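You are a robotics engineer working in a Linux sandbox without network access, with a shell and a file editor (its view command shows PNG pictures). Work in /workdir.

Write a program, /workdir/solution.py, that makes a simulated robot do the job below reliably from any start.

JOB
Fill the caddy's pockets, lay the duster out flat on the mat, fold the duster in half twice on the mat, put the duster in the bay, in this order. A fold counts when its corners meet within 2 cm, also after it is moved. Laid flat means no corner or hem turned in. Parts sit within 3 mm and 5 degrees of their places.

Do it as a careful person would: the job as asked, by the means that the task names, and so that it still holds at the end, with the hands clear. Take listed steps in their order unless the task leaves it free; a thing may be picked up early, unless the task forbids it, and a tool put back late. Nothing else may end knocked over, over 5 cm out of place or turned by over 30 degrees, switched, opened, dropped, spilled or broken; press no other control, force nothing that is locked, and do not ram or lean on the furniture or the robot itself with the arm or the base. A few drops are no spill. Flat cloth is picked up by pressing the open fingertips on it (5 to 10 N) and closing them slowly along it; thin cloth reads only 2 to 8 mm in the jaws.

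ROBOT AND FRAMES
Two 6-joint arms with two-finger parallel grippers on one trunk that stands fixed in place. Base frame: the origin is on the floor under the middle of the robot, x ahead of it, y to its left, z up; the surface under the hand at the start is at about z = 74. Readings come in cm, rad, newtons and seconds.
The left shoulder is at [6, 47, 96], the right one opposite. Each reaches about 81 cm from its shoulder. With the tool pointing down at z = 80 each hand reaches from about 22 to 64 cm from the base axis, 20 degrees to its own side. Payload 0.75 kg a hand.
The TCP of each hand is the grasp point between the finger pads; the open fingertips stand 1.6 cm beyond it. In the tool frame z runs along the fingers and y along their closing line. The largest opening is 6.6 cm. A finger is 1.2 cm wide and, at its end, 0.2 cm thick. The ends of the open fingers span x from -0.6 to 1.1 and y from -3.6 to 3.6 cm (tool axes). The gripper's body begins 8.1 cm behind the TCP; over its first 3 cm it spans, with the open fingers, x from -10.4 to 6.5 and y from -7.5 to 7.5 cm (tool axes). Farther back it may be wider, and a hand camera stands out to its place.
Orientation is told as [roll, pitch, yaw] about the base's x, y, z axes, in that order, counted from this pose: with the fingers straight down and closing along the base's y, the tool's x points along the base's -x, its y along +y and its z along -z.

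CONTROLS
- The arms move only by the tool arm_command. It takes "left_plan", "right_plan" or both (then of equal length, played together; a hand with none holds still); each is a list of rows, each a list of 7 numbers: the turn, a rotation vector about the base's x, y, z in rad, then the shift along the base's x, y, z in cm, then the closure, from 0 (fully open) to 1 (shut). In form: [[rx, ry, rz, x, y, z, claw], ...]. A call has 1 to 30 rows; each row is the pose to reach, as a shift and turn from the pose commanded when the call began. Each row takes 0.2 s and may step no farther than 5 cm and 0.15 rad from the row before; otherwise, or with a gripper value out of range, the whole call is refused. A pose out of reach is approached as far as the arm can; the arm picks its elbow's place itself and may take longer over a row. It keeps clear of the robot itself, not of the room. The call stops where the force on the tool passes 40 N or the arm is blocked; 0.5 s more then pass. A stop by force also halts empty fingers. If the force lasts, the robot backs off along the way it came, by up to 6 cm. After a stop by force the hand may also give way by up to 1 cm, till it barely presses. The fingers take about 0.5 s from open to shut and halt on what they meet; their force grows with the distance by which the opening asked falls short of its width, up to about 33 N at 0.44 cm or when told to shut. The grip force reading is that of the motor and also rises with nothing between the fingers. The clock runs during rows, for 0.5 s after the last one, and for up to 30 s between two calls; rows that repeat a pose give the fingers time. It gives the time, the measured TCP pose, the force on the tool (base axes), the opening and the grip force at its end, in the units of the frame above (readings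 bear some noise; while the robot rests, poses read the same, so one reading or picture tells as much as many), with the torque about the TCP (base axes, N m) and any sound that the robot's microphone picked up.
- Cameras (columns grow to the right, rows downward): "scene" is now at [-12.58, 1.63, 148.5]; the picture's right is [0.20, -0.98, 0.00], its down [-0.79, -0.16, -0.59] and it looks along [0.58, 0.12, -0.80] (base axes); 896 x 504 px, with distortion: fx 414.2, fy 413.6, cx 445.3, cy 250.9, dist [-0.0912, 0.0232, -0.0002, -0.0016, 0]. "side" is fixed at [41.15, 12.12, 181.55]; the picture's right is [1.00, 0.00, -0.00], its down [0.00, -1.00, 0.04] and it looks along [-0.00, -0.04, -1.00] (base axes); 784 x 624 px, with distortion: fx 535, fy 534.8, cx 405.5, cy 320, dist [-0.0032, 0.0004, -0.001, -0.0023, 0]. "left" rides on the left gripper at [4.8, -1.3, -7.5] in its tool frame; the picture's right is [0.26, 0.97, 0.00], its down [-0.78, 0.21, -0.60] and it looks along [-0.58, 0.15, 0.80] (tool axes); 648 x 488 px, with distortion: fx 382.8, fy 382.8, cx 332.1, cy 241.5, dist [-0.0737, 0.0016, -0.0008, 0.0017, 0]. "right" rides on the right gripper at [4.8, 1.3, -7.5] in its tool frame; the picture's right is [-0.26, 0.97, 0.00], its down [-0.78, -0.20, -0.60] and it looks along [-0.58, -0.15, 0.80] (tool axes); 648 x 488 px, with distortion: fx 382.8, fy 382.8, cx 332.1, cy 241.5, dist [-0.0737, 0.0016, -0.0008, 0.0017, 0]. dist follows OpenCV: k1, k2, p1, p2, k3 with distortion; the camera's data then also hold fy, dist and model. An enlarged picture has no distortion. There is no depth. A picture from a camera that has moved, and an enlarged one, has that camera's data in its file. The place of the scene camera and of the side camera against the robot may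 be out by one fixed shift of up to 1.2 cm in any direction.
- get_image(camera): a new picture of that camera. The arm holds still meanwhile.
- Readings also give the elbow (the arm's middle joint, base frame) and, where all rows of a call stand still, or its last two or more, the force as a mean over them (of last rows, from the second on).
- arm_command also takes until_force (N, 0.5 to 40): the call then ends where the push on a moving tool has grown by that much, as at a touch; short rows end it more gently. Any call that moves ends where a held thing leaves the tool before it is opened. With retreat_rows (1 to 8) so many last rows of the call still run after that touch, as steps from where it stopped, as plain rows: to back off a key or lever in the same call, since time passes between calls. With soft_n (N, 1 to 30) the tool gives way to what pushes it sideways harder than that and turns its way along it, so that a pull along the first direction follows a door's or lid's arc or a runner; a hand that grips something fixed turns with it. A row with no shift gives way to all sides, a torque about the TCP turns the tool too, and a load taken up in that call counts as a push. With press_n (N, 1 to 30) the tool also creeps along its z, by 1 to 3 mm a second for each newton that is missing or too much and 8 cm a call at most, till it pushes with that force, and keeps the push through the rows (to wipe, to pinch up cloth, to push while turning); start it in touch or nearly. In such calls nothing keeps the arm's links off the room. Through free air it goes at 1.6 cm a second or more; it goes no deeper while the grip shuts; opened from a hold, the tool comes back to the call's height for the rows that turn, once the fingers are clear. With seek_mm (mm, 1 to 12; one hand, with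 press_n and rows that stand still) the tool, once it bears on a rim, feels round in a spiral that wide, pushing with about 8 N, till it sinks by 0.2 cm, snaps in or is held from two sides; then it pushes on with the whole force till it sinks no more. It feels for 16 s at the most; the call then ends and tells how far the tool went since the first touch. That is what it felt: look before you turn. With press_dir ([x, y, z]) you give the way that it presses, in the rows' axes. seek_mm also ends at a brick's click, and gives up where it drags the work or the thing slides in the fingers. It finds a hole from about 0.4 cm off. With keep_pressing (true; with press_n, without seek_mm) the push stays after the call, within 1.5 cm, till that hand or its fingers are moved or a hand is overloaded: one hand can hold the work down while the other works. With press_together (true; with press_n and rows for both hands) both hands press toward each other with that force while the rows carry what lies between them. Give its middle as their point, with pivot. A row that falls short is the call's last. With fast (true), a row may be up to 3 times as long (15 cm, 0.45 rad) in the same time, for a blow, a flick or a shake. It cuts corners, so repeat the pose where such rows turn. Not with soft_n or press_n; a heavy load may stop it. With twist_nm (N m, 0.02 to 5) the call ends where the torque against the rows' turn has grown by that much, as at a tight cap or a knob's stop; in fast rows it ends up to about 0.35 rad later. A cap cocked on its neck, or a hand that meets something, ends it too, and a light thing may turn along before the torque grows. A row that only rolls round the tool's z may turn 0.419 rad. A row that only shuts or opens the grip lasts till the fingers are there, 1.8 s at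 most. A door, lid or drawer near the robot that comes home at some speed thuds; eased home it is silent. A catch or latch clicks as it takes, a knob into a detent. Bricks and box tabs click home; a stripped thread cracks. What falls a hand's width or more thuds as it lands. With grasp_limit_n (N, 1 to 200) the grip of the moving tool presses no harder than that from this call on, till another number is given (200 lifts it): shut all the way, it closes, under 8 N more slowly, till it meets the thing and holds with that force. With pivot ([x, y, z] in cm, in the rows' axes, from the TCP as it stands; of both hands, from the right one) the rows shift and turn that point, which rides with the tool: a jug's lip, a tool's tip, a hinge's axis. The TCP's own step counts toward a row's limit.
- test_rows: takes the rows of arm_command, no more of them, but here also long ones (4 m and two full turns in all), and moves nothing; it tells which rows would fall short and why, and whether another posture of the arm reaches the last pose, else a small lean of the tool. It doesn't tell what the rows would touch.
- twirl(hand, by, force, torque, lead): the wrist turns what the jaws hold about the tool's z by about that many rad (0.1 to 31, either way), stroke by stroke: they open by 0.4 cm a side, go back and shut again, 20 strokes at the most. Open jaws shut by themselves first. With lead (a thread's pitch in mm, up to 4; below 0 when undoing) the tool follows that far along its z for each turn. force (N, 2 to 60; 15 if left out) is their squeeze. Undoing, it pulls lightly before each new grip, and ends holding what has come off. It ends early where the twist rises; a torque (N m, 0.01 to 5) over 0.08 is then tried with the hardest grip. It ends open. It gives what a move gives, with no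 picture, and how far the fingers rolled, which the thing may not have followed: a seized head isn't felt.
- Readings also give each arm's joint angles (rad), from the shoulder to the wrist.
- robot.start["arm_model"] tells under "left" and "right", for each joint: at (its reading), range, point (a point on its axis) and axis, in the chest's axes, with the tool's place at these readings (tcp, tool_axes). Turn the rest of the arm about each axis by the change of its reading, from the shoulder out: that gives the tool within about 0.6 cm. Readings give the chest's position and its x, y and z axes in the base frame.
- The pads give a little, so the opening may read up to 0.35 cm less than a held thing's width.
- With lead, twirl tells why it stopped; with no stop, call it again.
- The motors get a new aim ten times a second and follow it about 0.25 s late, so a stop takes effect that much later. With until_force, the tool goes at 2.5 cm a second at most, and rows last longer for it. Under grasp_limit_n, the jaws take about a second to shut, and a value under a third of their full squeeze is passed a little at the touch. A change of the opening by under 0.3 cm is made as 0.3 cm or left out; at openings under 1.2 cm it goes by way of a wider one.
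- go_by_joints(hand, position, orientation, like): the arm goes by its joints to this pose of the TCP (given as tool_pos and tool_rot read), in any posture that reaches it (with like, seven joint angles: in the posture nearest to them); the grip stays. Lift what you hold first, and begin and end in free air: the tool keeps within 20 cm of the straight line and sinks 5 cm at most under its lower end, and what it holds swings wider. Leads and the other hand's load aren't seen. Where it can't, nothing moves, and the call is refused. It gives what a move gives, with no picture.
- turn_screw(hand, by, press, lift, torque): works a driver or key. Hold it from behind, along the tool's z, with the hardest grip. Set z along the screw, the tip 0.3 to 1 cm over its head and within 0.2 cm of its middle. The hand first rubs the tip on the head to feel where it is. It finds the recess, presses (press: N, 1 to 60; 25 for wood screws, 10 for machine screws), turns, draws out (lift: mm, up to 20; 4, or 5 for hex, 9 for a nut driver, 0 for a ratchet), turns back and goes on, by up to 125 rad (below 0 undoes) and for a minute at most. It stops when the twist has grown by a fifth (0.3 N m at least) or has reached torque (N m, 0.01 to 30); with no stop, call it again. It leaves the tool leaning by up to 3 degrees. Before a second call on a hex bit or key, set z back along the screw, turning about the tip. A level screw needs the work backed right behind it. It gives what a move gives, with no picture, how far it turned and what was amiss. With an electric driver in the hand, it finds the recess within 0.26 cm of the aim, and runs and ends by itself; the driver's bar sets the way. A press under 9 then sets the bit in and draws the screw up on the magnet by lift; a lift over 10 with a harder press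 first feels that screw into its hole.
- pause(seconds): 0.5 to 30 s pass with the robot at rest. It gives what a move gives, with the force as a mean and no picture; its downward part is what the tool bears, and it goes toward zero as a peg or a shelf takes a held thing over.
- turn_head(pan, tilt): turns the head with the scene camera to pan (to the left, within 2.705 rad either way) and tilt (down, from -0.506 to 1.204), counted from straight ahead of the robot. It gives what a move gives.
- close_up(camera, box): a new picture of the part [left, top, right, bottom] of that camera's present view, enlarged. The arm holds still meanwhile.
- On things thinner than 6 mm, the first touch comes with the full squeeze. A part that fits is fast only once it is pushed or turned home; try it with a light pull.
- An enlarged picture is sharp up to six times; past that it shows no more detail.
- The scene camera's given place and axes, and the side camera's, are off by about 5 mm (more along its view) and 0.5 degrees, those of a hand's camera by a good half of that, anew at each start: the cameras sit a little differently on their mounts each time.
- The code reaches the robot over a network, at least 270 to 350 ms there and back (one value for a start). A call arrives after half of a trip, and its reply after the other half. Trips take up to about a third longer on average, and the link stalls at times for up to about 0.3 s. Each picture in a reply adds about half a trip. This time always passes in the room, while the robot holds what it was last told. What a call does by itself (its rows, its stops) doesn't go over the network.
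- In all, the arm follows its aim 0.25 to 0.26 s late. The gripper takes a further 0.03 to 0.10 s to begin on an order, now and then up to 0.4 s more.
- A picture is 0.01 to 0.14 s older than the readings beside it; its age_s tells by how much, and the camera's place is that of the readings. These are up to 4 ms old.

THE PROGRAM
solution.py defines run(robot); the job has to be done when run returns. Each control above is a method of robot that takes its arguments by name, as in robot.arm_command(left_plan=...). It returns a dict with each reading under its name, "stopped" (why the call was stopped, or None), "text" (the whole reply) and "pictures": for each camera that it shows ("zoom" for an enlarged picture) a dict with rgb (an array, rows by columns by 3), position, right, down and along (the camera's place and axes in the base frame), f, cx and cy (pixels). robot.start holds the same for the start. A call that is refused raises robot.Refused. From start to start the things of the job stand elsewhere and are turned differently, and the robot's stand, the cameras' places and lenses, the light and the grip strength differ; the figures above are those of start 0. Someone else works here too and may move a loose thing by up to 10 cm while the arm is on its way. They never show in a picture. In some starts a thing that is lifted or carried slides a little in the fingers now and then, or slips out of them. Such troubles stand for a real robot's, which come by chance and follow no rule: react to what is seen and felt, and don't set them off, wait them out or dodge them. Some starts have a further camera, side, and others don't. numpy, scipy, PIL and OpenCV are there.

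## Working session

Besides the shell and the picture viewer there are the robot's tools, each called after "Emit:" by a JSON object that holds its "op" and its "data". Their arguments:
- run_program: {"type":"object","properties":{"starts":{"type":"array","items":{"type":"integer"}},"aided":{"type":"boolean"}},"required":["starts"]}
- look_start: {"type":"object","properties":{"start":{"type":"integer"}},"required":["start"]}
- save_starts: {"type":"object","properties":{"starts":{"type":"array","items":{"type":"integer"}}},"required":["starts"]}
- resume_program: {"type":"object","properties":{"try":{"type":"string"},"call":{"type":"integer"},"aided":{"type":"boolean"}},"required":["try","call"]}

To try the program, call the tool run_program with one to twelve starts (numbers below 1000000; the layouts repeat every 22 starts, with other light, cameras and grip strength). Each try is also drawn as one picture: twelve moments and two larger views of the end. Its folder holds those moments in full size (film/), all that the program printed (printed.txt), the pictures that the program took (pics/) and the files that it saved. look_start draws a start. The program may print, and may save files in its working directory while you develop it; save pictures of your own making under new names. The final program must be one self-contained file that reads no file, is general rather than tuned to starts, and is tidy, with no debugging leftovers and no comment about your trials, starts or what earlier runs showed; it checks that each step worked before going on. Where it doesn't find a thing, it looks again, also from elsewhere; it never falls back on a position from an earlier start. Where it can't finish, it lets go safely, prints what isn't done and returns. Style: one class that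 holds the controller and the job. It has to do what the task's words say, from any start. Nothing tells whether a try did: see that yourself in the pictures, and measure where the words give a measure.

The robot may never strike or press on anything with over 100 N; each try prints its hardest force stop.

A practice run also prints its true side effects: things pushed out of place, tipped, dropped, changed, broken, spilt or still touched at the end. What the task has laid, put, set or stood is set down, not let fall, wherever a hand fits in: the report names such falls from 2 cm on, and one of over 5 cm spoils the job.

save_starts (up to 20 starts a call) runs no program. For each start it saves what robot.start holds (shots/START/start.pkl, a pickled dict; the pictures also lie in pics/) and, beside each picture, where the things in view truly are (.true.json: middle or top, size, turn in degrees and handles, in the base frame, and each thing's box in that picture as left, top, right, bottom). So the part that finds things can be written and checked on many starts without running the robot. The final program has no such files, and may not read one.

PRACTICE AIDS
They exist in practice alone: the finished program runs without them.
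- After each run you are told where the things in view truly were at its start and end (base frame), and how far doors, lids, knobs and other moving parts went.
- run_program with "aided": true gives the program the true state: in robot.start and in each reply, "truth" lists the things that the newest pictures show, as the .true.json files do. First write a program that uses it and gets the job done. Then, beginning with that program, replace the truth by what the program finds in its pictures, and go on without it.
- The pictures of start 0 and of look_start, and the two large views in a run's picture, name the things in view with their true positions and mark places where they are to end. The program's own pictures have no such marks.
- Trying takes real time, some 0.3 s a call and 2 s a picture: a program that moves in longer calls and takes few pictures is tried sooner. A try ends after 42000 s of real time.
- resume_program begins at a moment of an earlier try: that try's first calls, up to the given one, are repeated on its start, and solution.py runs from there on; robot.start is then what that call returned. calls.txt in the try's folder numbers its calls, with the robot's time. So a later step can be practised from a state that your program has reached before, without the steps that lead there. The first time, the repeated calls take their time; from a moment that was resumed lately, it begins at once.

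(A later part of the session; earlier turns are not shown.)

Emit:
{"op": "run_program", "data": {"starts": [0,1,3,5,6,7,8,9,10,13,14,16], "aided": true}}

```text
start 0: the program ran to its end; ended at 1387 s after 582 calls; force stops 0; side effects: none; picture: runs/095_start0/film.png
truly, at the start (base frame, cm): lens cleaner bottle middle [36.2, -11.3, 78.8], turned 108.0 degrees; pocket line tester middle [55.9, -7.0, 77.4], turned 114.0 degrees; pocket torch middle [64.8, -9.5, 77.8], turned 106.0 degrees; fuse case middle [49.5, -1.9, 75.8], turned -173.0 degrees; spare lock relay middle [32.9, -1.9, 75.9], turned -49.0 degrees; spare push switch middle [61.8, -1.7, 75.8], turned -48.0 degrees; small screw pot middle [48.3, -7.9, 76.0], turned -175.0 degrees; duster middle [52.2, 37.5, 75.8], its own corners [[54.3, 45.8, 74.1], [52.8, 37.3, 74.1], [42.3, 27.7, 74.1], [60.6, 35.2, 74.1]], 27% lying open; mat top [49.6, 19.0, 74.0], turned -90.0 degrees; bay top [55.6, -27.5, 74.4], turned -90.0 degrees; service caddy middle [48.8, -27.5, 75.2], turned -90.0 degrees
truly, at the end (base frame, cm): lens cleaner bottle middle [42.6, -20.7, 79.2], turned 107.0 degrees; pocket line tester middle [42.6, -27.4, 77.8], turned -90.0 degrees; pocket torch middle [42.6, -34.3, 78.2], turned 30.0 degrees; fuse case middle [36.0, -20.1, 76.2], turned -90.0 degrees; spare lock relay middle [36.0, -25.4, 76.3], turned -90.0 degrees; spare push switch middle [36.0, -29.8, 76.2], turned 11.0 degrees; small screw pot middle [36.0, -34.9, 76.4], turned 19.0 degrees; duster middle [50.0, 6.1, 75.5], its own corners [[53.2, -0.8, 74.1], [47.6, 5.2, 74.2], [57.8, 4.9, 74.1], [57.9, -0.5, 74.1]], 24% lying open; mat top [49.6, 19.0, 74.0], turned -90.0 degrees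; bay top [55.7, -27.5, 74.4], turned -90.0 degrees; service caddy middle [48.8, -27.5, 75.2], turned -90.0 degrees

start 1: the program ran to its end; ended at 1438 s after 606 calls; force stops 0; side effects: none; picture: runs/095_start1/film.png
truly, at the start (base frame, cm): lens cleaner bottle middle [65.9, -10.8, 78.8], turned -152.0 degrees; pocket line tester middle [49.2, -17.9, 77.4], turned 159.0 degrees; pocket torch middle [50.5, -6.4, 77.8], turned -133.0 degrees; fuse case middle [41.7, -13.3, 75.8], turned 16.0 degrees; spare lock relay middle [34.7, -16.5, 75.9], turned -102.0 degrees; spare push switch middle [56.0, -7.5, 75.8], turned 24.0 degrees; small screw pot middle [43.7, -5.9, 76.0], turned -73.0 degrees; duster middle [46.2, 41.7, 75.7], its own corners [[47.1, 49.8, 74.1], [47.5, 42.3, 74.1], [40.0, 30.0, 74.1], [52.2, 40.5, 75.5]], 24% lying open; mat top [49.6, 14.0, 74.0], turned -90.0 degrees; bay top [55.6, -32.5, 74.4], turned -90.0 degrees; service caddy middle [48.8, -32.5, 75.2], turned -90.0 degrees
truly, at the end (base frame, cm): lens cleaner bottle middle [42.6, -25.8, 79.2], turned 133.0 degrees; pocket line tester middle [42.6, -32.6, 77.8], turned 90.0 degrees; pocket torch middle [42.6, -39.3, 78.2], turned 152.0 degrees; fuse case middle [36.0, -25.2, 76.2], turned -90.0 degrees; spare lock relay middle [35.9, -30.5, 76.3], turned 90.0 degrees; spare push switch middle [36.0, -35.0, 76.2], turned -6.0 degrees; small screw pot middle [36.0, -39.9, 76.4], turned 137.0 degrees; duster middle [47.4, 9.4, 74.6], its own corners [[59.1, 0.6, 74.3], [35.4, 1.7, 74.8], [34.9, 2.4, 74.4], [60.8, 4.7, 74.1]], 48% lying open; mat top [49.6, 14.0, 74.0], turned -90.0 degrees; bay top [55.6, -32.5, 74.4], turned -90.0 degrees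; service caddy middle [48.8, -32.5, 75.2], turned -90.0 degrees

start 3: the program ran to its end; ended at 1322 s after 563 calls; force stops 0; side effects: none; picture: runs/095_start3/film.png
truly, at the start (base frame, cm): lens cleaner bottle middle [57.7, -6.5, 78.8], turned 148.0 degrees; pocket line tester middle [34.4, -17.9, 77.4], turned 72.0 degrees; pocket torch middle [58.2, -14.6, 77.8], turned 102.0 degrees; fuse case middle [32.9, -11.2, 75.8], turned -15.0 degrees; spare lock relay middle [40.9, -9.8, 75.9], turned -101.0 degrees; spare push switch middle [65.4, -13.9, 75.8], turned -63.0 degrees; small screw pot middle [45.6, -17.2, 76.0], turned 21.0 degrees; duster middle [52.7, 37.3, 76.1], its own corners [[55.0, 45.1, 74.1], [53.0, 38.5, 74.1], [44.2, 28.7, 74.1], [57.8, 33.1, 76.4]], 24% lying open; mat top [49.6, 14.0, 74.0], turned -90.0 degrees; bay top [55.6, -32.5, 74.4], turned -90.0 degrees
truly, at the end (base frame, cm): lens cleaner bottle middle [42.8, -25.6, 79.2], turned 58.0 degrees; pocket line tester middle [42.7, -32.4, 77.8], turned -90.0 degrees; pocket torch middle [42.7, -39.3, 78.2], turned 42.0 degrees; fuse case middle [36.1, -25.0, 76.2], turned -90.0 degrees; spare lock relay middle [36.2, -30.3, 76.3], turned -90.0 degrees; spare push switch middle [36.2, -34.8, 76.2], turned -122.0 degrees; small screw pot middle [36.1, -39.8, 76.4], turned -172.0 degrees; duster middle [32.8, -0.3, 74.5], its own corners [[46.6, -4.9, 76.0], [31.7, -14.8, 75.5], [41.4, 5.5, 74.2], [31.4, 18.8, 75.2]], 54% lying open; mat top [49.6, 14.0, 74.0], turned -90.0 degrees; bay top [55.8, -32.5, 74.4], turned -90.0 degrees; service caddy middle [48.9, -32.4, 75.2], turned -90.0 degrees

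start 5: the program ran to its end; ended at 1341 s after 591 calls; force stops 0; side effects: none; picture: runs/095_start5/film.png
truly, at the start (base frame, cm): lens cleaner bottle middle [40.8, -6.6, 78.8], turned 50.0 degrees; pocket line tester middle [60.6, -12.1, 77.4], turned -82.0 degrees; pocket torch middle [66.1, -11.8, 77.8], turned 157.0 degrees; fuse case middle [33.2, -13.5, 75.8], turned 170.0 degrees; spare lock relay middle [58.1, -18.4, 75.9], turned 130.0 degrees; spare push switch middle [59.2, -5.6, 75.8], turned -170.0 degrees; small screw pot middle [47.3, -16.8, 76.1], turned -74.0 degrees; duster middle [53.5, 36.7, 76.1], its own corners [[56.6, 45.7, 74.1], [56.4, 36.4, 74.1], [46.2, 26.1, 74.1], [56.8, 31.8, 75.4]], 22% lying open; mat top [49.6, 14.0, 74.0], turned -90.0 degrees; bay top [55.6, -32.5, 74.4], turned -90.0 degrees
truly, at the end (base frame, cm): lens cleaner bottle middle [42.6, -25.8, 79.2], turned 50.0 degrees; pocket line tester middle [42.5, -32.6, 77.8], turned 90.0 degrees; pocket torch middle [42.5, -39.4, 78.2], turned 51.0 degrees; fuse case middle [35.9, -25.1, 76.2], turned 90.0 degrees; spare lock relay middle [36.0, -30.4, 76.3], turned -90.0 degrees; spare push switch middle [35.9, -34.9, 76.2], turned 154.0 degrees; small screw pot middle [36.0, -39.9, 76.4], turned 135.0 degrees; duster middle [41.7, 1.4, 74.4], its own corners [[28.5, -14.0, 74.6], [53.4, -7.5, 74.1], [47.6, 9.3, 74.1], [28.2, 15.4, 74.1]], 84% lying open; mat top [49.6, 14.0, 74.0], turned -90.0 degrees; bay top [55.6, -32.5, 74.4], turned -90.0 degrees; service caddy middle [48.8, -32.5, 75.2], turned -90.0 degrees

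start 6: the program ran to its end; ended at 1362 s after 560 calls; force stops 0; side effects: none; picture: runs/095_start6/film.png
truly, at the start (base frame, cm): lens cleaner bottle middle [55.9, -19.0, 78.8], turned -47.0 degrees; pocket line tester middle [63.9, -13.0, 77.4], turned 171.0 degrees; pocket torch middle [38.2, -18.5, 77.8], turned -133.0 degrees; fuse case middle [26.8, -19.7, 75.8], turned -63.0 degrees; spare lock relay middle [34.0, -12.8, 75.9], turned -172.0 degrees; spare push switch middle [54.7, -10.7, 75.8], turned -81.0 degrees; small screw pot middle [44.7, -15.7, 76.0], turned 146.0 degrees; duster middle [51.2, 34.7, 76.0], its own corners [[53.4, 42.4, 74.1], [51.2, 35.6, 74.1], [43.3, 24.2, 74.1], [58.2, 30.8, 74.1]], 24% lying open; mat top [44.6, 9.0, 74.0], turned -90.0 degrees; bay top [50.6, -37.5, 74.4], turned -90.0 degrees
truly, at the end (base frame, cm): lens cleaner bottle middle [37.6, -30.8, 79.2], turned -152.0 degrees; pocket line tester middle [37.6, -37.5, 77.8], turned -90.0 degrees; pocket torch middle [37.7, -44.4, 78.2], turned -134.0 degrees; fuse case middle [31.0, -30.2, 76.2], turned -90.0 degrees; spare lock relay middle [31.1, -35.5, 76.3], turned 90.0 degrees; spare push switch middle [31.1, -40.0, 76.2], turned 114.0 degrees; small screw pot middle [31.1, -45.0, 76.4], turned 41.0 degrees; duster middle [49.4, -0.5, 75.5], its own corners [[53.0, 9.7, 74.5], [56.5, 8.8, 74.2], [54.4, 0.5, 76.9], [52.3, 5.9, 74.4]], 27% lying open; mat top [44.6, 9.0, 74.0], turned -90.0 degrees; bay top [50.7, -37.5, 74.4], turned -90.0 degrees; service caddy middle [43.9, -37.6, 75.2], turned -90.0 degrees

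start 7: the program ran to its end; ended at 1281 s after 569 calls; force stops 0; side effects: none; picture: runs/095_start7/film.png
truly, at the start (base frame, cm): lens cleaner bottle middle [59.5, -10.6, 78.8], turned -138.0 degrees; pocket line tester middle [46.4, -14.8, 77.4], turned -9.0 degrees; pocket torch middle [38.8, -22.0, 77.8], turned -135.0 degrees; fuse case middle [52.8, -12.8, 75.8], turned 86.0 degrees; spare lock relay middle [37.9, -13.3, 75.9], turned 66.0 degrees; spare push switch middle [64.7, -23.0, 75.8], turned -119.0 degrees; small screw pot middle [51.3, -21.6, 76.1], turned -89.0 degrees; duster middle [53.2, 27.9, 76.1], its own corners [[57.1, 35.8, 74.1], [55.0, 26.6, 74.1], [46.3, 16.5, 74.1], [56.5, 23.4, 74.1]], 22% lying open; mat top [49.6, 9.0, 74.0], turned -90.0 degrees; bay top [55.6, -37.5, 74.4], turned -90.0 degrees
truly, at the end (base frame, cm): lens cleaner bottle middle [42.6, -30.8, 79.2], turned 131.0 degrees; pocket line tester middle [42.6, -37.5, 77.8], turned -90.0 degrees; pocket torch middle [42.5, -44.3, 78.2], turned -136.0 degrees; fuse case middle [36.0, -30.1, 76.2], turned -90.0 degrees; spare lock relay middle [36.0, -35.4, 76.3], turned -90.0 degrees; spare push switch middle [36.0, -40.0, 76.2], turned 120.0 degrees; small screw pot middle [36.0, -44.9, 76.4], turned -119.0 degrees; duster middle [51.0, 0.3, 74.9], its own corners [[58.0, 16.9, 75.5], [62.2, -11.2, 74.3], [58.9, -10.3, 74.3], [47.2, 3.3, 74.1]], 53% lying open; mat top [49.6, 9.0, 74.0], turned -90.0 degrees; bay top [55.6, -37.5, 74.4], turned -90.0 degrees; service caddy middle [48.8, -37.5, 75.2], turned -90.0 degrees

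start 8: the program ran to its end; ended at 1298 s after 553 calls; force stops 0; side effects: none; picture: runs/095_start8/film.png
truly, at the start (base frame, cm): lens cleaner bottle middle [50.0, -10.5, 78.8], turned 179.0 degrees; pocket line tester middle [63.9, -12.5, 77.4], turned -72.0 degrees; pocket torch middle [44.1, -19.7, 77.8], turned -94.0 degrees; fuse case middle [38.9, -22.4, 75.8], turned -79.0 degrees; spare lock relay middle [38.3, -14.9, 75.9], turned -90.0 degrees; spare push switch middle [57.1, -19.7, 75.8], turned -139.0 degrees; small screw pot middle [50.4, -20.1, 76.0], turned -29.0 degrees; duster middle [48.5, 27.8, 76.0], its own corners [[53.3, 33.2, 74.1], [48.1, 28.1, 74.1], [39.0, 18.5, 74.1], [52.0, 21.5, 74.3]], 21% lying open; mat top [44.6, 9.0, 74.0], turned -90.0 degrees; bay top [50.6, -37.5, 74.4], turned -90.0 degrees; service caddy middle [43.8, -37.5, 75.2], turned -90.0 degrees
truly, at the end (base frame, cm): lens cleaner bottle middle [37.3, -30.6, 79.2], turned 55.0 degrees; pocket line tester middle [37.3, -37.4, 77.8], turned 91.0 degrees; pocket torch middle [37.4, -44.2, 78.2], turned -93.0 degrees; fuse case middle [30.7, -30.0, 76.2], turned 90.0 degrees; spare lock relay middle [30.7, -35.3, 76.3], turned 90.0 degrees; spare push switch middle [30.8, -39.8, 76.2], turned 87.0 degrees; small screw pot middle [30.8, -44.8, 76.4], turned 62.0 degrees; duster middle [44.4, -0.8, 74.2], its own corners [[58.0, -16.1, 74.1], [29.1, -14.1, 74.1], [31.3, 15.1, 74.7], [59.9, 11.6, 75.7]], 99% lying open; mat top [44.6, 9.0, 74.0], turned -90.0 degrees; bay top [50.4, -37.3, 74.4], turned -90.0 degrees; service caddy middle [43.5, -37.4, 75.2], turned -90.0 degrees

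start 9: the program ran to its end; ended at 1277 s after 565 calls; force stops 0; side effects: none; picture: runs/095_start9/film.png
truly, at the start (base frame, cm): lens cleaner bottle middle [56.5, -36.7, 78.8], turned 165.0 degrees; pocket line tester middle [27.2, -33.4, 77.4], turned 69.0 degrees; pocket torch middle [35.5, -31.1, 77.8], turned 45.0 degrees; fuse case middle [42.3, -34.2, 75.8], turned 6.0 degrees; spare lock relay middle [41.6, -25.8, 75.9], turned 62.0 degrees; spare push switch middle [48.1, -28.5, 75.8], turned -164.0 degrees; small screw pot middle [50.2, -36.2, 76.0], turned -158.0 degrees; duster middle [39.4, 13.9, 75.5], its own corners [[44.1, 20.2, 74.1], [40.2, 14.9, 74.1], [29.0, 5.1, 74.1], [29.5, 14.5, 74.1]], 28% lying open; mat top [39.6, -6.0, 74.0], turned -90.0 degrees; bay top [45.6, -52.5, 74.4], turned -90.0 degrees; service caddy middle [38.8, -52.5, 75.2], turned -90.0 degrees; leaflet middle [74.3, -35.7, 87.3], turned -87.0 degrees
truly, at the end (base frame, cm): lens cleaner bottle middle [32.5, -45.8, 79.2], turned 165.0 degrees; pocket line tester middle [32.6, -52.6, 77.8], turned 90.0 degrees; pocket torch middle [32.6, -59.4, 78.2], turned 44.0 degrees; fuse case middle [26.0, -45.2, 76.2], turned -90.0 degrees; spare lock relay middle [26.0, -50.5, 76.3], turned 90.0 degrees; spare push switch middle [25.9, -55.0, 76.2], turned 45.0 degrees; small screw pot middle [26.0, -59.9, 76.4], turned 171.0 degrees; duster middle [40.9, -5.2, 74.2], its own corners [[55.6, 9.4, 74.3], [55.2, -19.4, 74.1], [25.8, -19.4, 74.1], [27.9, 9.2, 75.1]], 95% lying open; mat top [39.6, -6.0, 74.0], turned -90.0 degrees; bay top [45.6, -52.5, 74.4], turned -90.0 degrees; service caddy middle [38.8, -52.5, 75.2], turned -90.0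 degrees

start 10: the program ran to its end; ended at 1323 s after 571 calls; force stops 0; side effects: none; picture: runs/095_start10/film.png
truly, at the start (base frame, cm): lens cleaner bottle middle [61.5, -38.7, 78.8], turned 29.0 degrees; pocket line tester middle [45.7, -34.6, 77.4], turned -109.0 degrees; pocket torch middle [37.1, -32.2, 77.8], turned -14.0 degrees; fuse case middle [31.1, -37.2, 75.8], turned 63.0 degrees; spare lock relay middle [45.7, -40.9, 75.9], turned -56.0 degrees; spare push switch middle [55.4, -42.5, 75.8], turned -163.0 degrees; small screw pot middle [39.2, -42.2, 76.0], turned -98.0 degrees; duster middle [38.5, 9.7, 75.9], its own corners [[43.8, 17.6, 74.1], [40.8, 9.6, 74.1], [26.8, 6.2, 74.1], [40.3, 2.4, 75.1]], 24% lying open; mat top [44.6, -11.0, 74.0], turned -90.0 degrees; bay top [50.6, -57.5, 74.4], turned -90.0 degrees; service caddy middle [43.8, -57.5, 75.2], turned -90.0 degrees
truly, at the end (base frame, cm): lens cleaner bottle middle [37.5, -50.9, 79.2], turned -91.0 degrees; pocket line tester middle [37.6, -57.6, 77.8], turned 89.0 degrees; pocket torch middle [37.6, -64.5, 78.2], turned -14.0 degrees; fuse case middle [30.9, -50.2, 76.2], turned -90.0 degrees; spare lock relay middle [31.0, -55.5, 76.3], turned -91.0 degrees; spare push switch middle [31.0, -60.1, 76.2], turned 92.0 degrees; small screw pot middle [30.9, -65.0, 76.4], turned -38.0 degrees; duster middle [32.4, 2.6, 74.5], its own corners [[50.2, 0.6, 74.1], [31.7, 22.7, 74.1], [30.1, 4.0, 74.1], [27.0, -17.2, 74.1]], 72% lying open; mat top [44.6, -11.0, 74.0], turned -90.0 degrees; bay top [50.6, -57.6, 74.4], turned -90.0 degrees; service caddy middle [43.8, -57.6, 75.2], turned -90.0 degrees

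start 13: the program ran to its end; ended at 1239 s after 524 calls; force stops 0; side effects: none; picture: runs/095_start13/film.png
truly, at the start (base frame, cm): lens cleaner bottle middle [37.5, -38.2, 78.8], turned -21.0 degrees; pocket line tester middle [43.2, -41.3, 77.4], turned -94.0 degrees; pocket torch middle [62.9, -43.1, 77.8], turned -32.0 degrees; fuse case middle [31.1, -31.7, 75.8], turned 34.0 degrees; spare lock relay middle [45.8, -33.5, 75.9], turned 110.0 degrees; spare push switch middle [60.8, -34.4, 75.8], turned -40.0 degrees; small screw pot middle [27.8, -39.3, 76.0], turned -7.0 degrees; duster middle [50.4, 15.9, 75.9], its own corners [[53.9, 23.5, 74.1], [53.9, 15.9, 74.1], [42.9, 4.3, 74.1], [55.6, 15.5, 74.6]], 24% lying open; mat top [44.6, -11.0, 74.0], turned -90.0 degrees; bay top [50.6, -57.5, 74.4], turned -90.0 degrees; service caddy middle [43.8, -57.5, 75.2], turned -90.0 degrees
truly, at the end (base frame, cm): lens cleaner bottle middle [37.6, -50.8, 79.2], turned -22.0 degrees; pocket line tester middle [37.7, -57.6, 77.8], turned -90.0 degrees; pocket torch middle [37.6, -64.4, 78.2], turned -137.0 degrees; fuse case middle [31.0, -50.2, 76.2], turned -90.0 degrees; spare lock relay middle [31.1, -55.4, 76.3], turned -90.0 degrees; spare push switch middle [31.0, -59.9, 76.2], turned 50.0 degrees; small screw pot middle [30.9, -64.9, 76.4], turned -82.0 degrees; duster middle [42.0, -0.1, 74.2], its own corners [[56.3, -14.0, 74.1], [27.9, -14.7, 74.9], [27.7, 14.5, 75.0], [56.7, 13.6, 75.0]], 95% lying open; mat top [44.6, -11.0, 74.0], turned -90.0 degrees; bay top [50.7, -57.5, 74.4], turned -90.0 degrees; service caddy middle [43.8, -57.5, 75.2], turned -90.0 degrees

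start 14: the program ran to its end; ended at 1385 s after 586 calls; force stops 0; side effects: none; picture: runs/095_start14/film.png
truly, at the start (base frame, cm): lens cleaner bottle middle [22.9, -17.9, 78.8], turned 139.0 degrees; pocket line tester middle [35.0, -18.8, 77.4], turned 17.0 degrees; pocket torch middle [52.2, -17.6, 77.8], turned 60.0 degrees; fuse case middle [26.5, -24.2, 75.8], turned 11.0 degrees; spare lock relay middle [56.8, -26.5, 75.9], turned 84.0 degrees; spare push switch middle [44.8, -15.5, 75.8], turned -152.0 degrees; small screw pot middle [35.6, -26.9, 76.1], turned -70.0 degrees; duster middle [43.9, 25.0, 75.7], its own corners [[46.9, 32.7, 74.1], [45.3, 23.6, 74.1], [36.9, 13.8, 74.1], [46.8, 16.6, 75.0]], 20% lying open; mat top [39.6, 4.0, 74.0], turned -90.0 degrees; bay top [45.6, -42.5, 74.4], turned -90.0 degrees; service caddy middle [38.8, -42.5, 75.2], turned -90.0 degrees; leaflet middle [71.9, -21.0, 87.3], turned -97.0 degrees
truly, at the end (base frame, cm): lens cleaner bottle middle [32.7, -35.8, 79.2], turned 140.0 degrees; pocket line tester middle [32.7, -42.6, 77.8], turned -90.0 degrees; pocket torch middle [32.6, -49.4, 78.2], turned -75.0 degrees; fuse case middle [26.1, -35.2, 76.2], turned 90.0 degrees; spare lock relay middle [26.1, -40.4, 76.3], turned -90.0 degrees; spare push switch middle [26.1, -44.9, 76.2], turned 147.0 degrees; small screw pot middle [26.1, -49.9, 76.4], turned 140.0 degrees; duster middle [38.3, 3.1, 74.6], its own corners [[46.1, 8.0, 74.3], [45.5, 8.0, 74.1], [45.0, 11.1, 74.1], [46.6, 9.6, 74.1]], 28% lying open; mat top [39.6, 4.0, 74.0], turned -90.0 degrees; bay top [45.7, -42.5, 74.4], turned -90.0 degrees; service caddy middle [38.9, -42.5, 75.2], turned -90.0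 degrees

start 16: the program ran to its end; ended at 367 s after 177 calls; force stops 1, the hardest at 44 N; side effects: none; picture: runs/095_start16/film.png
truly, at the start (base frame, cm): lens cleaner bottle middle [29.9, -28.0, 78.8], turned -121.0 degrees; pocket line tester middle [24.9, -36.0, 77.4], turned 55.0 degrees; pocket torch middle [54.7, -33.1, 77.8], turned -50.0 degrees; fuse case middle [22.1, -28.8, 75.8], turned 62.0 degrees; spare lock relay middle [42.2, -36.0, 75.9], turned -58.0 degrees; spare push switch middle [48.0, -27.8, 75.8], turned 69.0 degrees; small screw pot middle [41.6, -26.9, 76.1], turned -113.0 degrees; duster middle [43.1, 17.9, 75.9], its own corners [[47.3, 25.4, 74.1], [42.8, 18.2, 74.1], [32.7, 9.8, 74.1], [48.9, 13.4, 74.1]], 24% lying open; mat top [39.6, -6.0, 74.0], turned -90.0 degrees; bay top [45.6, -52.5, 74.4], turned -90.0 degrees; service caddy middle [38.8, -52.5, 75.2], turned -90.0 degrees
truly, at the end (base frame, cm): lens cleaner bottle middle [32.5, -45.9, 79.2], turned -120.0 degrees; pocket line tester middle [32.6, -52.6, 77.8], turned 89.0 degrees; pocket torch middle [41.5, -38.4, 75.3], turned 96.0 degrees; fuse case middle [25.9, -45.3, 76.2], turned 89.0 degrees; spare lock relay middle [26.0, -50.6, 76.3], turned 90.0 degrees; spare push switch middle [26.0, -55.1, 76.2], turned -81.0 degrees; small screw pot middle [25.9, -60.1, 76.4], turned 69.0 degrees; duster middle [43.1, 17.9, 75.9], its own corners [[47.3, 25.4, 74.1], [42.8, 18.2, 74.1], [32.7, 9.8, 74.1], [48.9, 13.4, 74.1]], 24% lying open; mat top [39.6, -6.0, 74.0], turned -90.0 degrees; bay top [45.6, -52.6, 74.4], turned -90.0 degrees; service caddy middle [38.8, -52.6, 75.2], turned -90.0 degrees
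```

```bash
cd /workdir; for s in 0 1 3 5 6 7; do echo "=== $s"; grep -E "PASS|FOLD|ERR|strip|GRIP|packet|SCOOP|bay|RESULT|REACH|MISSED|PARTS|END|Trace|Error" runs/095_start$s/log.txt | cut -c1-170; done
```

```text
=== 0
[140|p41|t312|r626] PARTS True
[155|p44|t348|r845] PASS trail
[175|p45|t391|r1075] PASS rough
[196|p46|t447|r1270] PASS rough
[212|p47|t488|r1444] PASS rough
[226|p48|t522|r1540] PASS trail
[245|p49|t578|r1768] MISSED
[249|p49|t593|r1816] PASS rough
[269|p50|t638|r2060] PASS rough
[290|p51|t685|r2257] PASS rough
[308|p52|t724|r2473] PASS turn
[326|p53|t765|r2644] PASS hem
[332|p54|t779|r2665] PASS tug
[338|p55|t793|r2685] PASS draw
[339|p56|t793|r2686] FOLD1
[354|p57|t828|r2802] ERR fold1 [-0.73  4.81 -1.  ] [ 4.23  2.04 -0.3 ] top 2.2
[354|p57|t828|r2802]   strip 4.9 (False, True)
[374|p58|t878|r2991] PASS rough
[394|p59|t920|r3165] PASS turn
[413|p60|t960|r3275] PASS rough
[430|p61|t1000|r3397] PASS hem
[448|p62|t1042|r3629] PASS hem
[455|p63|t1060|r3663] PASS bend
[473|p64|t1100|r3803] PASS turn
[491|p65|t1139|r3978] PASS hem
[497|p66|t1152|r4018] PASS draw
[498|p67|t1152|r4020] FOLD1
[513|p68|t1193|r4204] ERR fold1 [-1.29  0.42  0.  ] [-0.52 -1.09 -2.2 ] top 2.3
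[513|p68|t1193|r4204]   strip 1.4 (True, True)
[519|p69|t1209|r4249] ERR turned max 29.0 top 2.5 [-1.01 -0.49 -2.4 ] [21.75 17.49 -2.4 ] [22.23 16.18 -2.4 ]
[525|p70|t1224|r4297] ERR turned max 28.8 top 2.6 [-1.11 -0.38 -2.5 ] [27.54  2.91 -2.5 ] [27.12  1.41 -2.5 ]
[525|p70|t1224|r4297] FOLD2 left [48.51  9.77] 5
[532|p71|t1241|r4342] ERR ridge max 28.3 top 2.5 [-1.2  -0.28 -2.4 ] [26.85  3.22 -2.4 ] [26.43  1.72 -2.4 ]
[536|p71|t1252|r4371]    REACH arm_command ['right hand out of reach, approached as far as the arm can: row 6 (row 6: joint 2 at its end (1 is at the shoulder); short by 
[538|p71|t1261|r4423]    REACH arm_command ['right hand out of reach, approached as far as the arm can: row 4 (row 4: joint 2 at its end (1 is at the shoulder); short by 
[546|p71|t1279|r4531]   GRIP True [0.35, 0.34]
[547|p72|t1279|r4533] ERR held max 22.4 top 4.7 [-1.09  1.02 -2.  ] [21.24  2.6  -2.  ] [21.14  2.7  -1.8 ]
[549|p73|t1283|r4556] ERR hang max 7.4 top 17.9 [ 2.51  0.56 -1.6 ] [ 4.45 -3.36  0.1 ] [ 5.94 -4.29  0.8 ]
[557|p74|t1305|r4657] ERR fold2 max 5.8 top 3.2 [ 4.5  -0.36  0.2 ] [ 4.25 -3.76  0.  ] [ 4.45 -3.66  0.2 ]
[557|p74|t1305|r4657]   packet est 1.6 True
[582|p75|t1387|r5116] PASS rough
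[582|p75|t1387|r5116] END
=== 1
[138|p35|t308|r576] PARTS True
[153|p38|t343|r811] PASS trail
[170|p39|t382|r1055] PASS rough
[195|p40|t435|r1215] PASS rough
[201|p41|t450|r1238] PASS draw
[202|p42|t450|r1239] FOLD1
[217|p43|t490|r1376] ERR fold1 [-1.61  0.89  0.  ] [-5.23  4.46  1.5 ] top 3.8
[217|p43|t490|r1376]   strip 6.9 (False, True)
[240|p44|t540|r1541] PASS rough
[258|p45|t579|r1693] PASS turn
[281|p46|t629|r1870] PASS hem
[306|p47|t681|r2110] PASS turn
[323|p48|t720|r2278] PASS hem
[347|p49|t778|r2568] PASS hem
[360|p50|t806|r2643] PASS bend
[383|p51|t855|r2842] PASS turn
[400|p52|t893|r2964] PASS rough
[416|p53|t927|r3142] PASS turn
[434|p54|t968|r3278] PASS hem
[451|p55|t1007|r3410] PASS hem
[466|p56|t1045|r3586] PASS turn
[485|p57|t1087|r3761] PASS rough
[498|p58|t1116|r3827] PASS bend
[504|p59|t1131|r3854] PASS draw
[505|p60|t1131|r3856] FOLD1
[525|p61|t1196|r4155] ERR fold1 [-1.19 -0.81 -0.2 ] [-1.79 -0.71  0.1 ] top 3.1
[525|p61|t1196|r4155]   strip 1.9 (False, True)
[531|p62|t1212|r4205] ERR turned max 29.8 top 3.1 [-1.81  0.89  0.1 ] [20.56 19.35 -0.6 ] [21.86 18.96 -0.4 ]
[537|p63|t1227|r4255] ERR turned max 29.7 top 3.2 [-1.41  1.39  0.1 ] [25.61 11.49 -0.6 ] [26.82 10.7  -0.4 ]
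[543|p64|t1242|r4292] ERR turned max 30.2 top 3.2 [-1.31  1.49  0.1 ] [26.73 10.1  -0.6 ] [27.83  9.21 -0.4 ]
[549|p65|t1256|r4329] ERR turned max 30.1 top 3.2 [-0.91  1.79  0.1 ] [28.28  3.41 -0.6 ] [29.18  2.32 -0.4 ]
[549|p65|t1256|r4329] FOLD2 left [47.1   7.72] 2
[556|p66|t1274|r4374] ERR ridge max 28.1 top 3.2 [-1.01  1.69  0.  ] [26.28  3.1  -0.7 ] [27.09  1.9  -0.5 ]
[567|p66|t1321|r4599]   GRIP False [6.54, 6.53]
[568|p67|t1321|r4601] ERR nogrip max 29.4 top 1.7 [-1.01  1.79  0.1 ] [27.78  3.11 -0.5 ] [28.39  1.41 -0.3 ]
[568|p67|t1321|r4601] FOLD2 left [46.74  8.42] 3
[575|p68|t1338|r4644] ERR ridge max 27.0 top 2.2 [-1.11  1.79  0.1 ] [25.48  2.59 -0.5 ] [25.89  0.79 -0.2 ]
[586|p68|t1379|r4887]   GRIP False [6.53, 6.5]
[587|p69|t1379|r4889] ERR nogrip max 26.7 top 2.9 [-0.61  1.1  -0.1 ] [25.99  0.99 -0.6 ] [25.91 -1.61 -0.2 ]
[587|p69|t1379|r4889] FOLD2 left [46.97  8.61] -2
[594|p70|t1396|r4948] ERR ridge max 24.9 top 3.3 [-0.71  1.09 -0.1 ] [24.19  1.58 -0.6 ] [24.01 -1.02 -0.2 ]
[605|p70|t1438|r5119]   GRIP False [6.5, 6.53]
[606|p71|t1438|r5121] ERR nogrip max 26.0 top 3.5 [-0.51  0.7  -0.4 ] [25.38  3.19 -0.7 ] [23.71 -0.92 -0.5 ]
[606|p71|t1438|r5121] END
=== 3
[138|p36|t299|r603] PARTS True
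[158|p39|t347|r862] PASS trail
[185|p40|t405|r1117] PASS rough
[191|p41|t421|r1145] PASS draw
[192|p42|t421|r1146] FOLD1
[208|p43|t465|r1285] ERR fold1 [-0.8  -0.51 -0.1 ] [-1.09 -0.71  0.  ] top 1.9
[208|p43|t465|r1285]   strip 1.3 (True, True)
[214|p44|t481|r1334] ERR turned max 29.6 top 1.9 [-1.2   0.39  0.  ] [20.75 19.27  0.  ] [21.75 19.07  0.1 ]
[220|p45|t496|r1377] ERR turned max 30.0 top 1.9 [-0.71  1.09  0.  ] [28.59  1.43  0.  ] [29.3   0.73  0.1 ]
[220|p45|t496|r1377] FOLD2 left [48.15  9.62] 1
[227|p46|t514|r1411] ERR ridge max 27.5 top 2.3 [-0.81  0.99  0.  ] [26.09  1.11  0.  ] [26.7   0.31  0.1 ]
[236|p46|t536|r1496]   GRIP True [0.35, 0.42]
[237|p47|t536|r1500] ERR held max 21.8 top 3.8 [-0.4 -0.1 -0.2] [20.98  2.57 -0.2 ] [21.29  1.97 -0.1 ]
[239|p48|t540|r1531] ERR hang max 4.3 top 19.3 [ 1.8   0.61 -0.6 ] [ 1.67  3.81 -0.9 ] [ 2.78  3.02 -0.7 ]
[247|p49|t563|r1653] ERR fold2 max 4.5 top 3.8 [1.2  0.31 0.2 ] [ 3.68  2.53 -0.1 ] [ 3.59  1.73 -0.1 ]
[247|p49|t563|r1653]   packet est 3.8 True
[263|p50|t609|r1834] PASS rough
[281|p51|t651|r2021] PASS rough
[305|p52|t708|r2267] PASS rough
[322|p53|t748|r2463] PASS rough
[338|p54|t785|r2622] PASS hem
[356|p55|t825|r2756] PASS turn
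[381|p56|t878|r2951] PASS hem
[393|p57|t906|r3040] PASS bend
[412|p58|t952|r3205] PASS hem
[418|p59|t965|r3224] PASS draw
[419|p60|t965|r3226] FOLD1
[434|p61|t1011|r3356] ERR fold1 [-10.9   -0.29  -0.2 ] [-4.3   0.57  0.  ] top 3.4
[434|p61|t1011|r3356]   strip 10.9 (False, True)
[450|p62|t1045|r3469] MISSED
[453|p62|t1059|r3519] PASS rough
[476|p63|t1120|r3794] PASS rough
[495|p64|t1164|r3957] PASS rough
[511|p65|t1201|r4120] PASS rough
[530|p66|t1243|r4361] PASS rough
[544|p67|t1279|r4490] PASS trail
[563|p68|t1322|r4731] PASS rough
[563|p68|t1322|r4731] END
=== 5
[128|p37|t273|r531] PARTS True
[143|p40|t309|r750] PASS trail
[160|p41|t356|r1030] PASS rough
[185|p42|t410|r1199] PASS rough
[191|p43|t426|r1224] PASS draw
[192|p44|t426|r1226] FOLD1
[211|p45|t472|r1394] ERR fold1 [ 1.59 -3.21 -0.3 ] [-3.41 -3.19  0.  ] top 1.8
[211|p45|t472|r1394]   strip 4.7 (False, False)
[227|p46|t506|r1488] MISSED
[231|p46|t517|r1511] PASS rough
[249|p47|t568|r1735] PASS rough
[268|p48|t610|r1889] PASS rough
[274|p49|t624|r1924] PASS tug
[291|p50|t663|r2125] PASS turn
[308|p51|t702|r2266] PASS hem
[309|p52|t702|r2268] FOLD1
[324|p53|t742|r2436] ERR fold1 [ 2.7   0.99 -1.5 ] [-1.  -1.  -0.4] top 3.3
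[324|p53|t742|r2436]   strip 2.9 (False, True)
[342|p54|t782|r2589] PASS rough
[355|p55|t811|r2656] PASS bend
[372|p56|t851|r2810] PASS hem
[385|p57|t879|r2866] PASS bend
[404|p58|t920|r3016] PASS turn
[417|p59|t959|r3176] PASS trail
[436|p60|t1001|r3344] PASS rough
[460|p61|t1052|r3618] PASS rough
[492|p62|t1115|r3872] PASS turn
[508|p63|t1149|r4035] MISSED
[513|p63|t1160|r4073] PASS rough
[529|p64|t1194|r4247] MISSED
[533|p64|t1209|r4310] PASS rough
[551|p65|t1251|r4455] PASS trail
[568|p66|t1291|r4590] PASS rough
[591|p67|t1341|r4809] PASS rough
[591|p67|t1341|r4809] END
=== 6
[128|p34|t273|r542] PARTS True
[143|p37|t312|r816] PASS trail
[162|p38|t355|r1070] PASS rough
[177|p39|t404|r1238] PASS rough
[183|p40|t419|r1258] PASS tug
[189|p41|t433|r1286] PASS draw
[190|p42|t433|r1288] FOLD1
[204|p43|t467|r1419] ERR fold1 [-0.9  0.6  0. ] [-1.7  0.8  0. ] top 3.5
[204|p43|t467|r1419]   strip 1.9 (False, True)
[223|p44|t513|r1568] PASS rough
[241|p45|t553|r1739] PASS hem
[263|p46|t601|r2004] PASS hem
[282|p47|t640|r2179] PASS turn
[296|p48|t675|r2293] PASS trail
[315|p49|t746|r2633] PASS rough
[334|p50|t791|r2795] PASS rough
[346|p51|t820|r2849] PASS bend
[352|p52|t834|r2870] PASS draw
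[353|p53|t834|r2871] FOLD1
[367|p54|t875|r3035] ERR fold1 [ 0.2 -1.4  0. ] [ 0.3 -1.3 -1.4] top 2.7
[367|p54|t875|r3035]   strip 1.4 (False, False)
[385|p55|t914|r3179] PASS rough
[391|p56|t928|r3201] PASS draw
[392|p57|t928|r3203] FOLD1
[406|p58|t976|r3345] ERR fold1 [ 1.71 -1.9   0.  ] [ 0.01 -2.4  -0.4 ] top 3.6
[406|p58|t976|r3345]   strip 2.5 (False, True)
[424|p59|t1015|r3500] PASS rough
[430|p60|t1029|r3540] PASS draw
[431|p61|t1029|r3543] FOLD1
[445|p62|t1063|r3683] ERR fold1 [-0.7  0.2  0. ] [-0.7 -0.4 -1.2] top 1.9
[445|p62|t1063|r3683]   strip 0.8 (True, True)
[451|p63|t1079|r3720] ERR turned max 28.9 top 1.8 [-0.9  0.2 -1.2] [20.75 19.36 -1.2 ] [21.15 18.76 -1.2 ]
[457|p64|t1095|r3751] ERR turned max 29.1 top 1.8 [-0.6  0.7 -1.2] [28.49  2.28 -1.2 ] [28.3   1.58 -1.2 ]
[457|p64|t1095|r3751] FOLD2 left [42.6  4.3] 4
[465|p65|t1114|r3789] ERR ridge max 26.7 top 2.7 [-0.6  0.6 -1.2] [25.99  2.47 -1.2 ] [25.79  1.87 -1.2 ]
[474|p65|t1144|r3929]   GRIP True [0.31, 0.43]
[475|p66|t1144|r3932] ERR held max 21.2 top 5.6 [-0.7 -0.2 -1.3] [20.29  2.56 -1.3 ] [19.89  1.95 -1.3 ]
[477|p67|t1148|r3959] ERR hang max 5.5 top 19.5 [ 5.5  -0.18 -0.7 ] [ 4.09  2.81 -1.1 ] [ 4.19  2.71 -0.5 ]
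[484|p68|t1165|r4054] ERR fold2 max 3.3 top 2.9 [2.2  0.31 0.  ] [1.89 2.71 0.2 ] [1.49 2.6  0.4 ]
[484|p68|t1165|r4054]   packet est 3.8 True
[490|p69|t1181|r4128] ERR turned max 3.3 top 2.6 [0.89 2.   0.  ] [-1.21  3.1   0.2 ] [-1.31  2.9   0.5 ]
[496|p70|t1197|r4198] ERR turned max 3.3 top 2.6 [-0.61  2.    0.  ] [-2.9   1.49  0.2 ] [-2.9   1.29  0.4 ]
[502|p71|t1211|r4272] SCOOP True
[503|p72|t1211|r4275] ERR scoop max 3.0 top 3.0 [-0.51  2.1   0.  ] [-2.8   0.89  0.3 ] [-2.8   0.69  0.5 ]
[514|p73|t1235|r4360] ERR bay max 4.1 top 2.6 [-0.61  1.9   0.  ] [-2.9  -0.41  0.3 ] [-2.2  -1.81  0.5 ]
[514|p73|t1235|r4360]   bay est 6.9 [16.69 16.53 14.86 17.06] [1.21 1.7  0.84 0.12] [0.17 0.99] 1 over -0.6
[515|p74|t1235|r4361] ERR end max 4.1 top 2.6 [-0.61  1.9   0.  ] [-2.9  -0.41  0.3 ] [-2.2  -1.81  0.5 ]
[515|p74|t1235|r4361] RESULT True mat 3.3 bay 4.1
[530|p77|t1280|r4539] PASS trail
[560|p78|t1362|r5041] PASS rough
[560|p78|t1362|r5041] END
=== 7
[149|p39|t310|r613] PARTS True
[165|p40|t341|r800] MISSED
[167|p40|t346|r812] PASS trail
[182|p43|t380|r1003] PASS trail
[205|p44|t449|r1275] PASS rough
[225|p45|t492|r1452] PASS rough
[249|p46|t558|r1733] PASS rough
[265|p47|t596|r1866] PASS rough
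[283|p48|t634|r2032] PASS hem
[301|p49|t673|r2210] PASS turn
[319|p50|t720|r2404] PASS hem
[320|p51|t720|r2406] FOLD1
[335|p52|t760|r2583] ERR fold1 [-1.82 -2.69  0.  ] [-0.81 -1.29 -0.1 ] top 2.7
[335|p52|t760|r2583]   strip 3.2 (False, True)
[354|p53|t801|r2760] PASS rough
[378|p54|t850|r2954] PASS rough
[395|p55|t886|r3137] PASS rough
[419|p56|t934|r3323] PASS turn
[434|p59|t972|r3441] PASS trail
[452|p60|t1011|r3669] PASS rough
[469|p61|t1056|r3829] PASS rough
[475|p62|t1070|r3859] PASS tug
[493|p63|t1109|r4032] PASS hem
[510|p64|t1147|r4234] PASS hem
[516|p65|t1160|r4270] PASS tug
[522|p66|t1176|r4305] PASS draw
[523|p67|t1176|r4307] FOLD1
[543|p68|t1221|r4485] ERR fold1 [-4.71 -0.97  0.  ] [-1.89  0.91 -0.1 ] top 2.2
[543|p68|t1221|r4485]   strip 4.8 (False, True)
[569|p69|t1280|r4718] PASS rough
[569|p69|t1280|r4718] END
```

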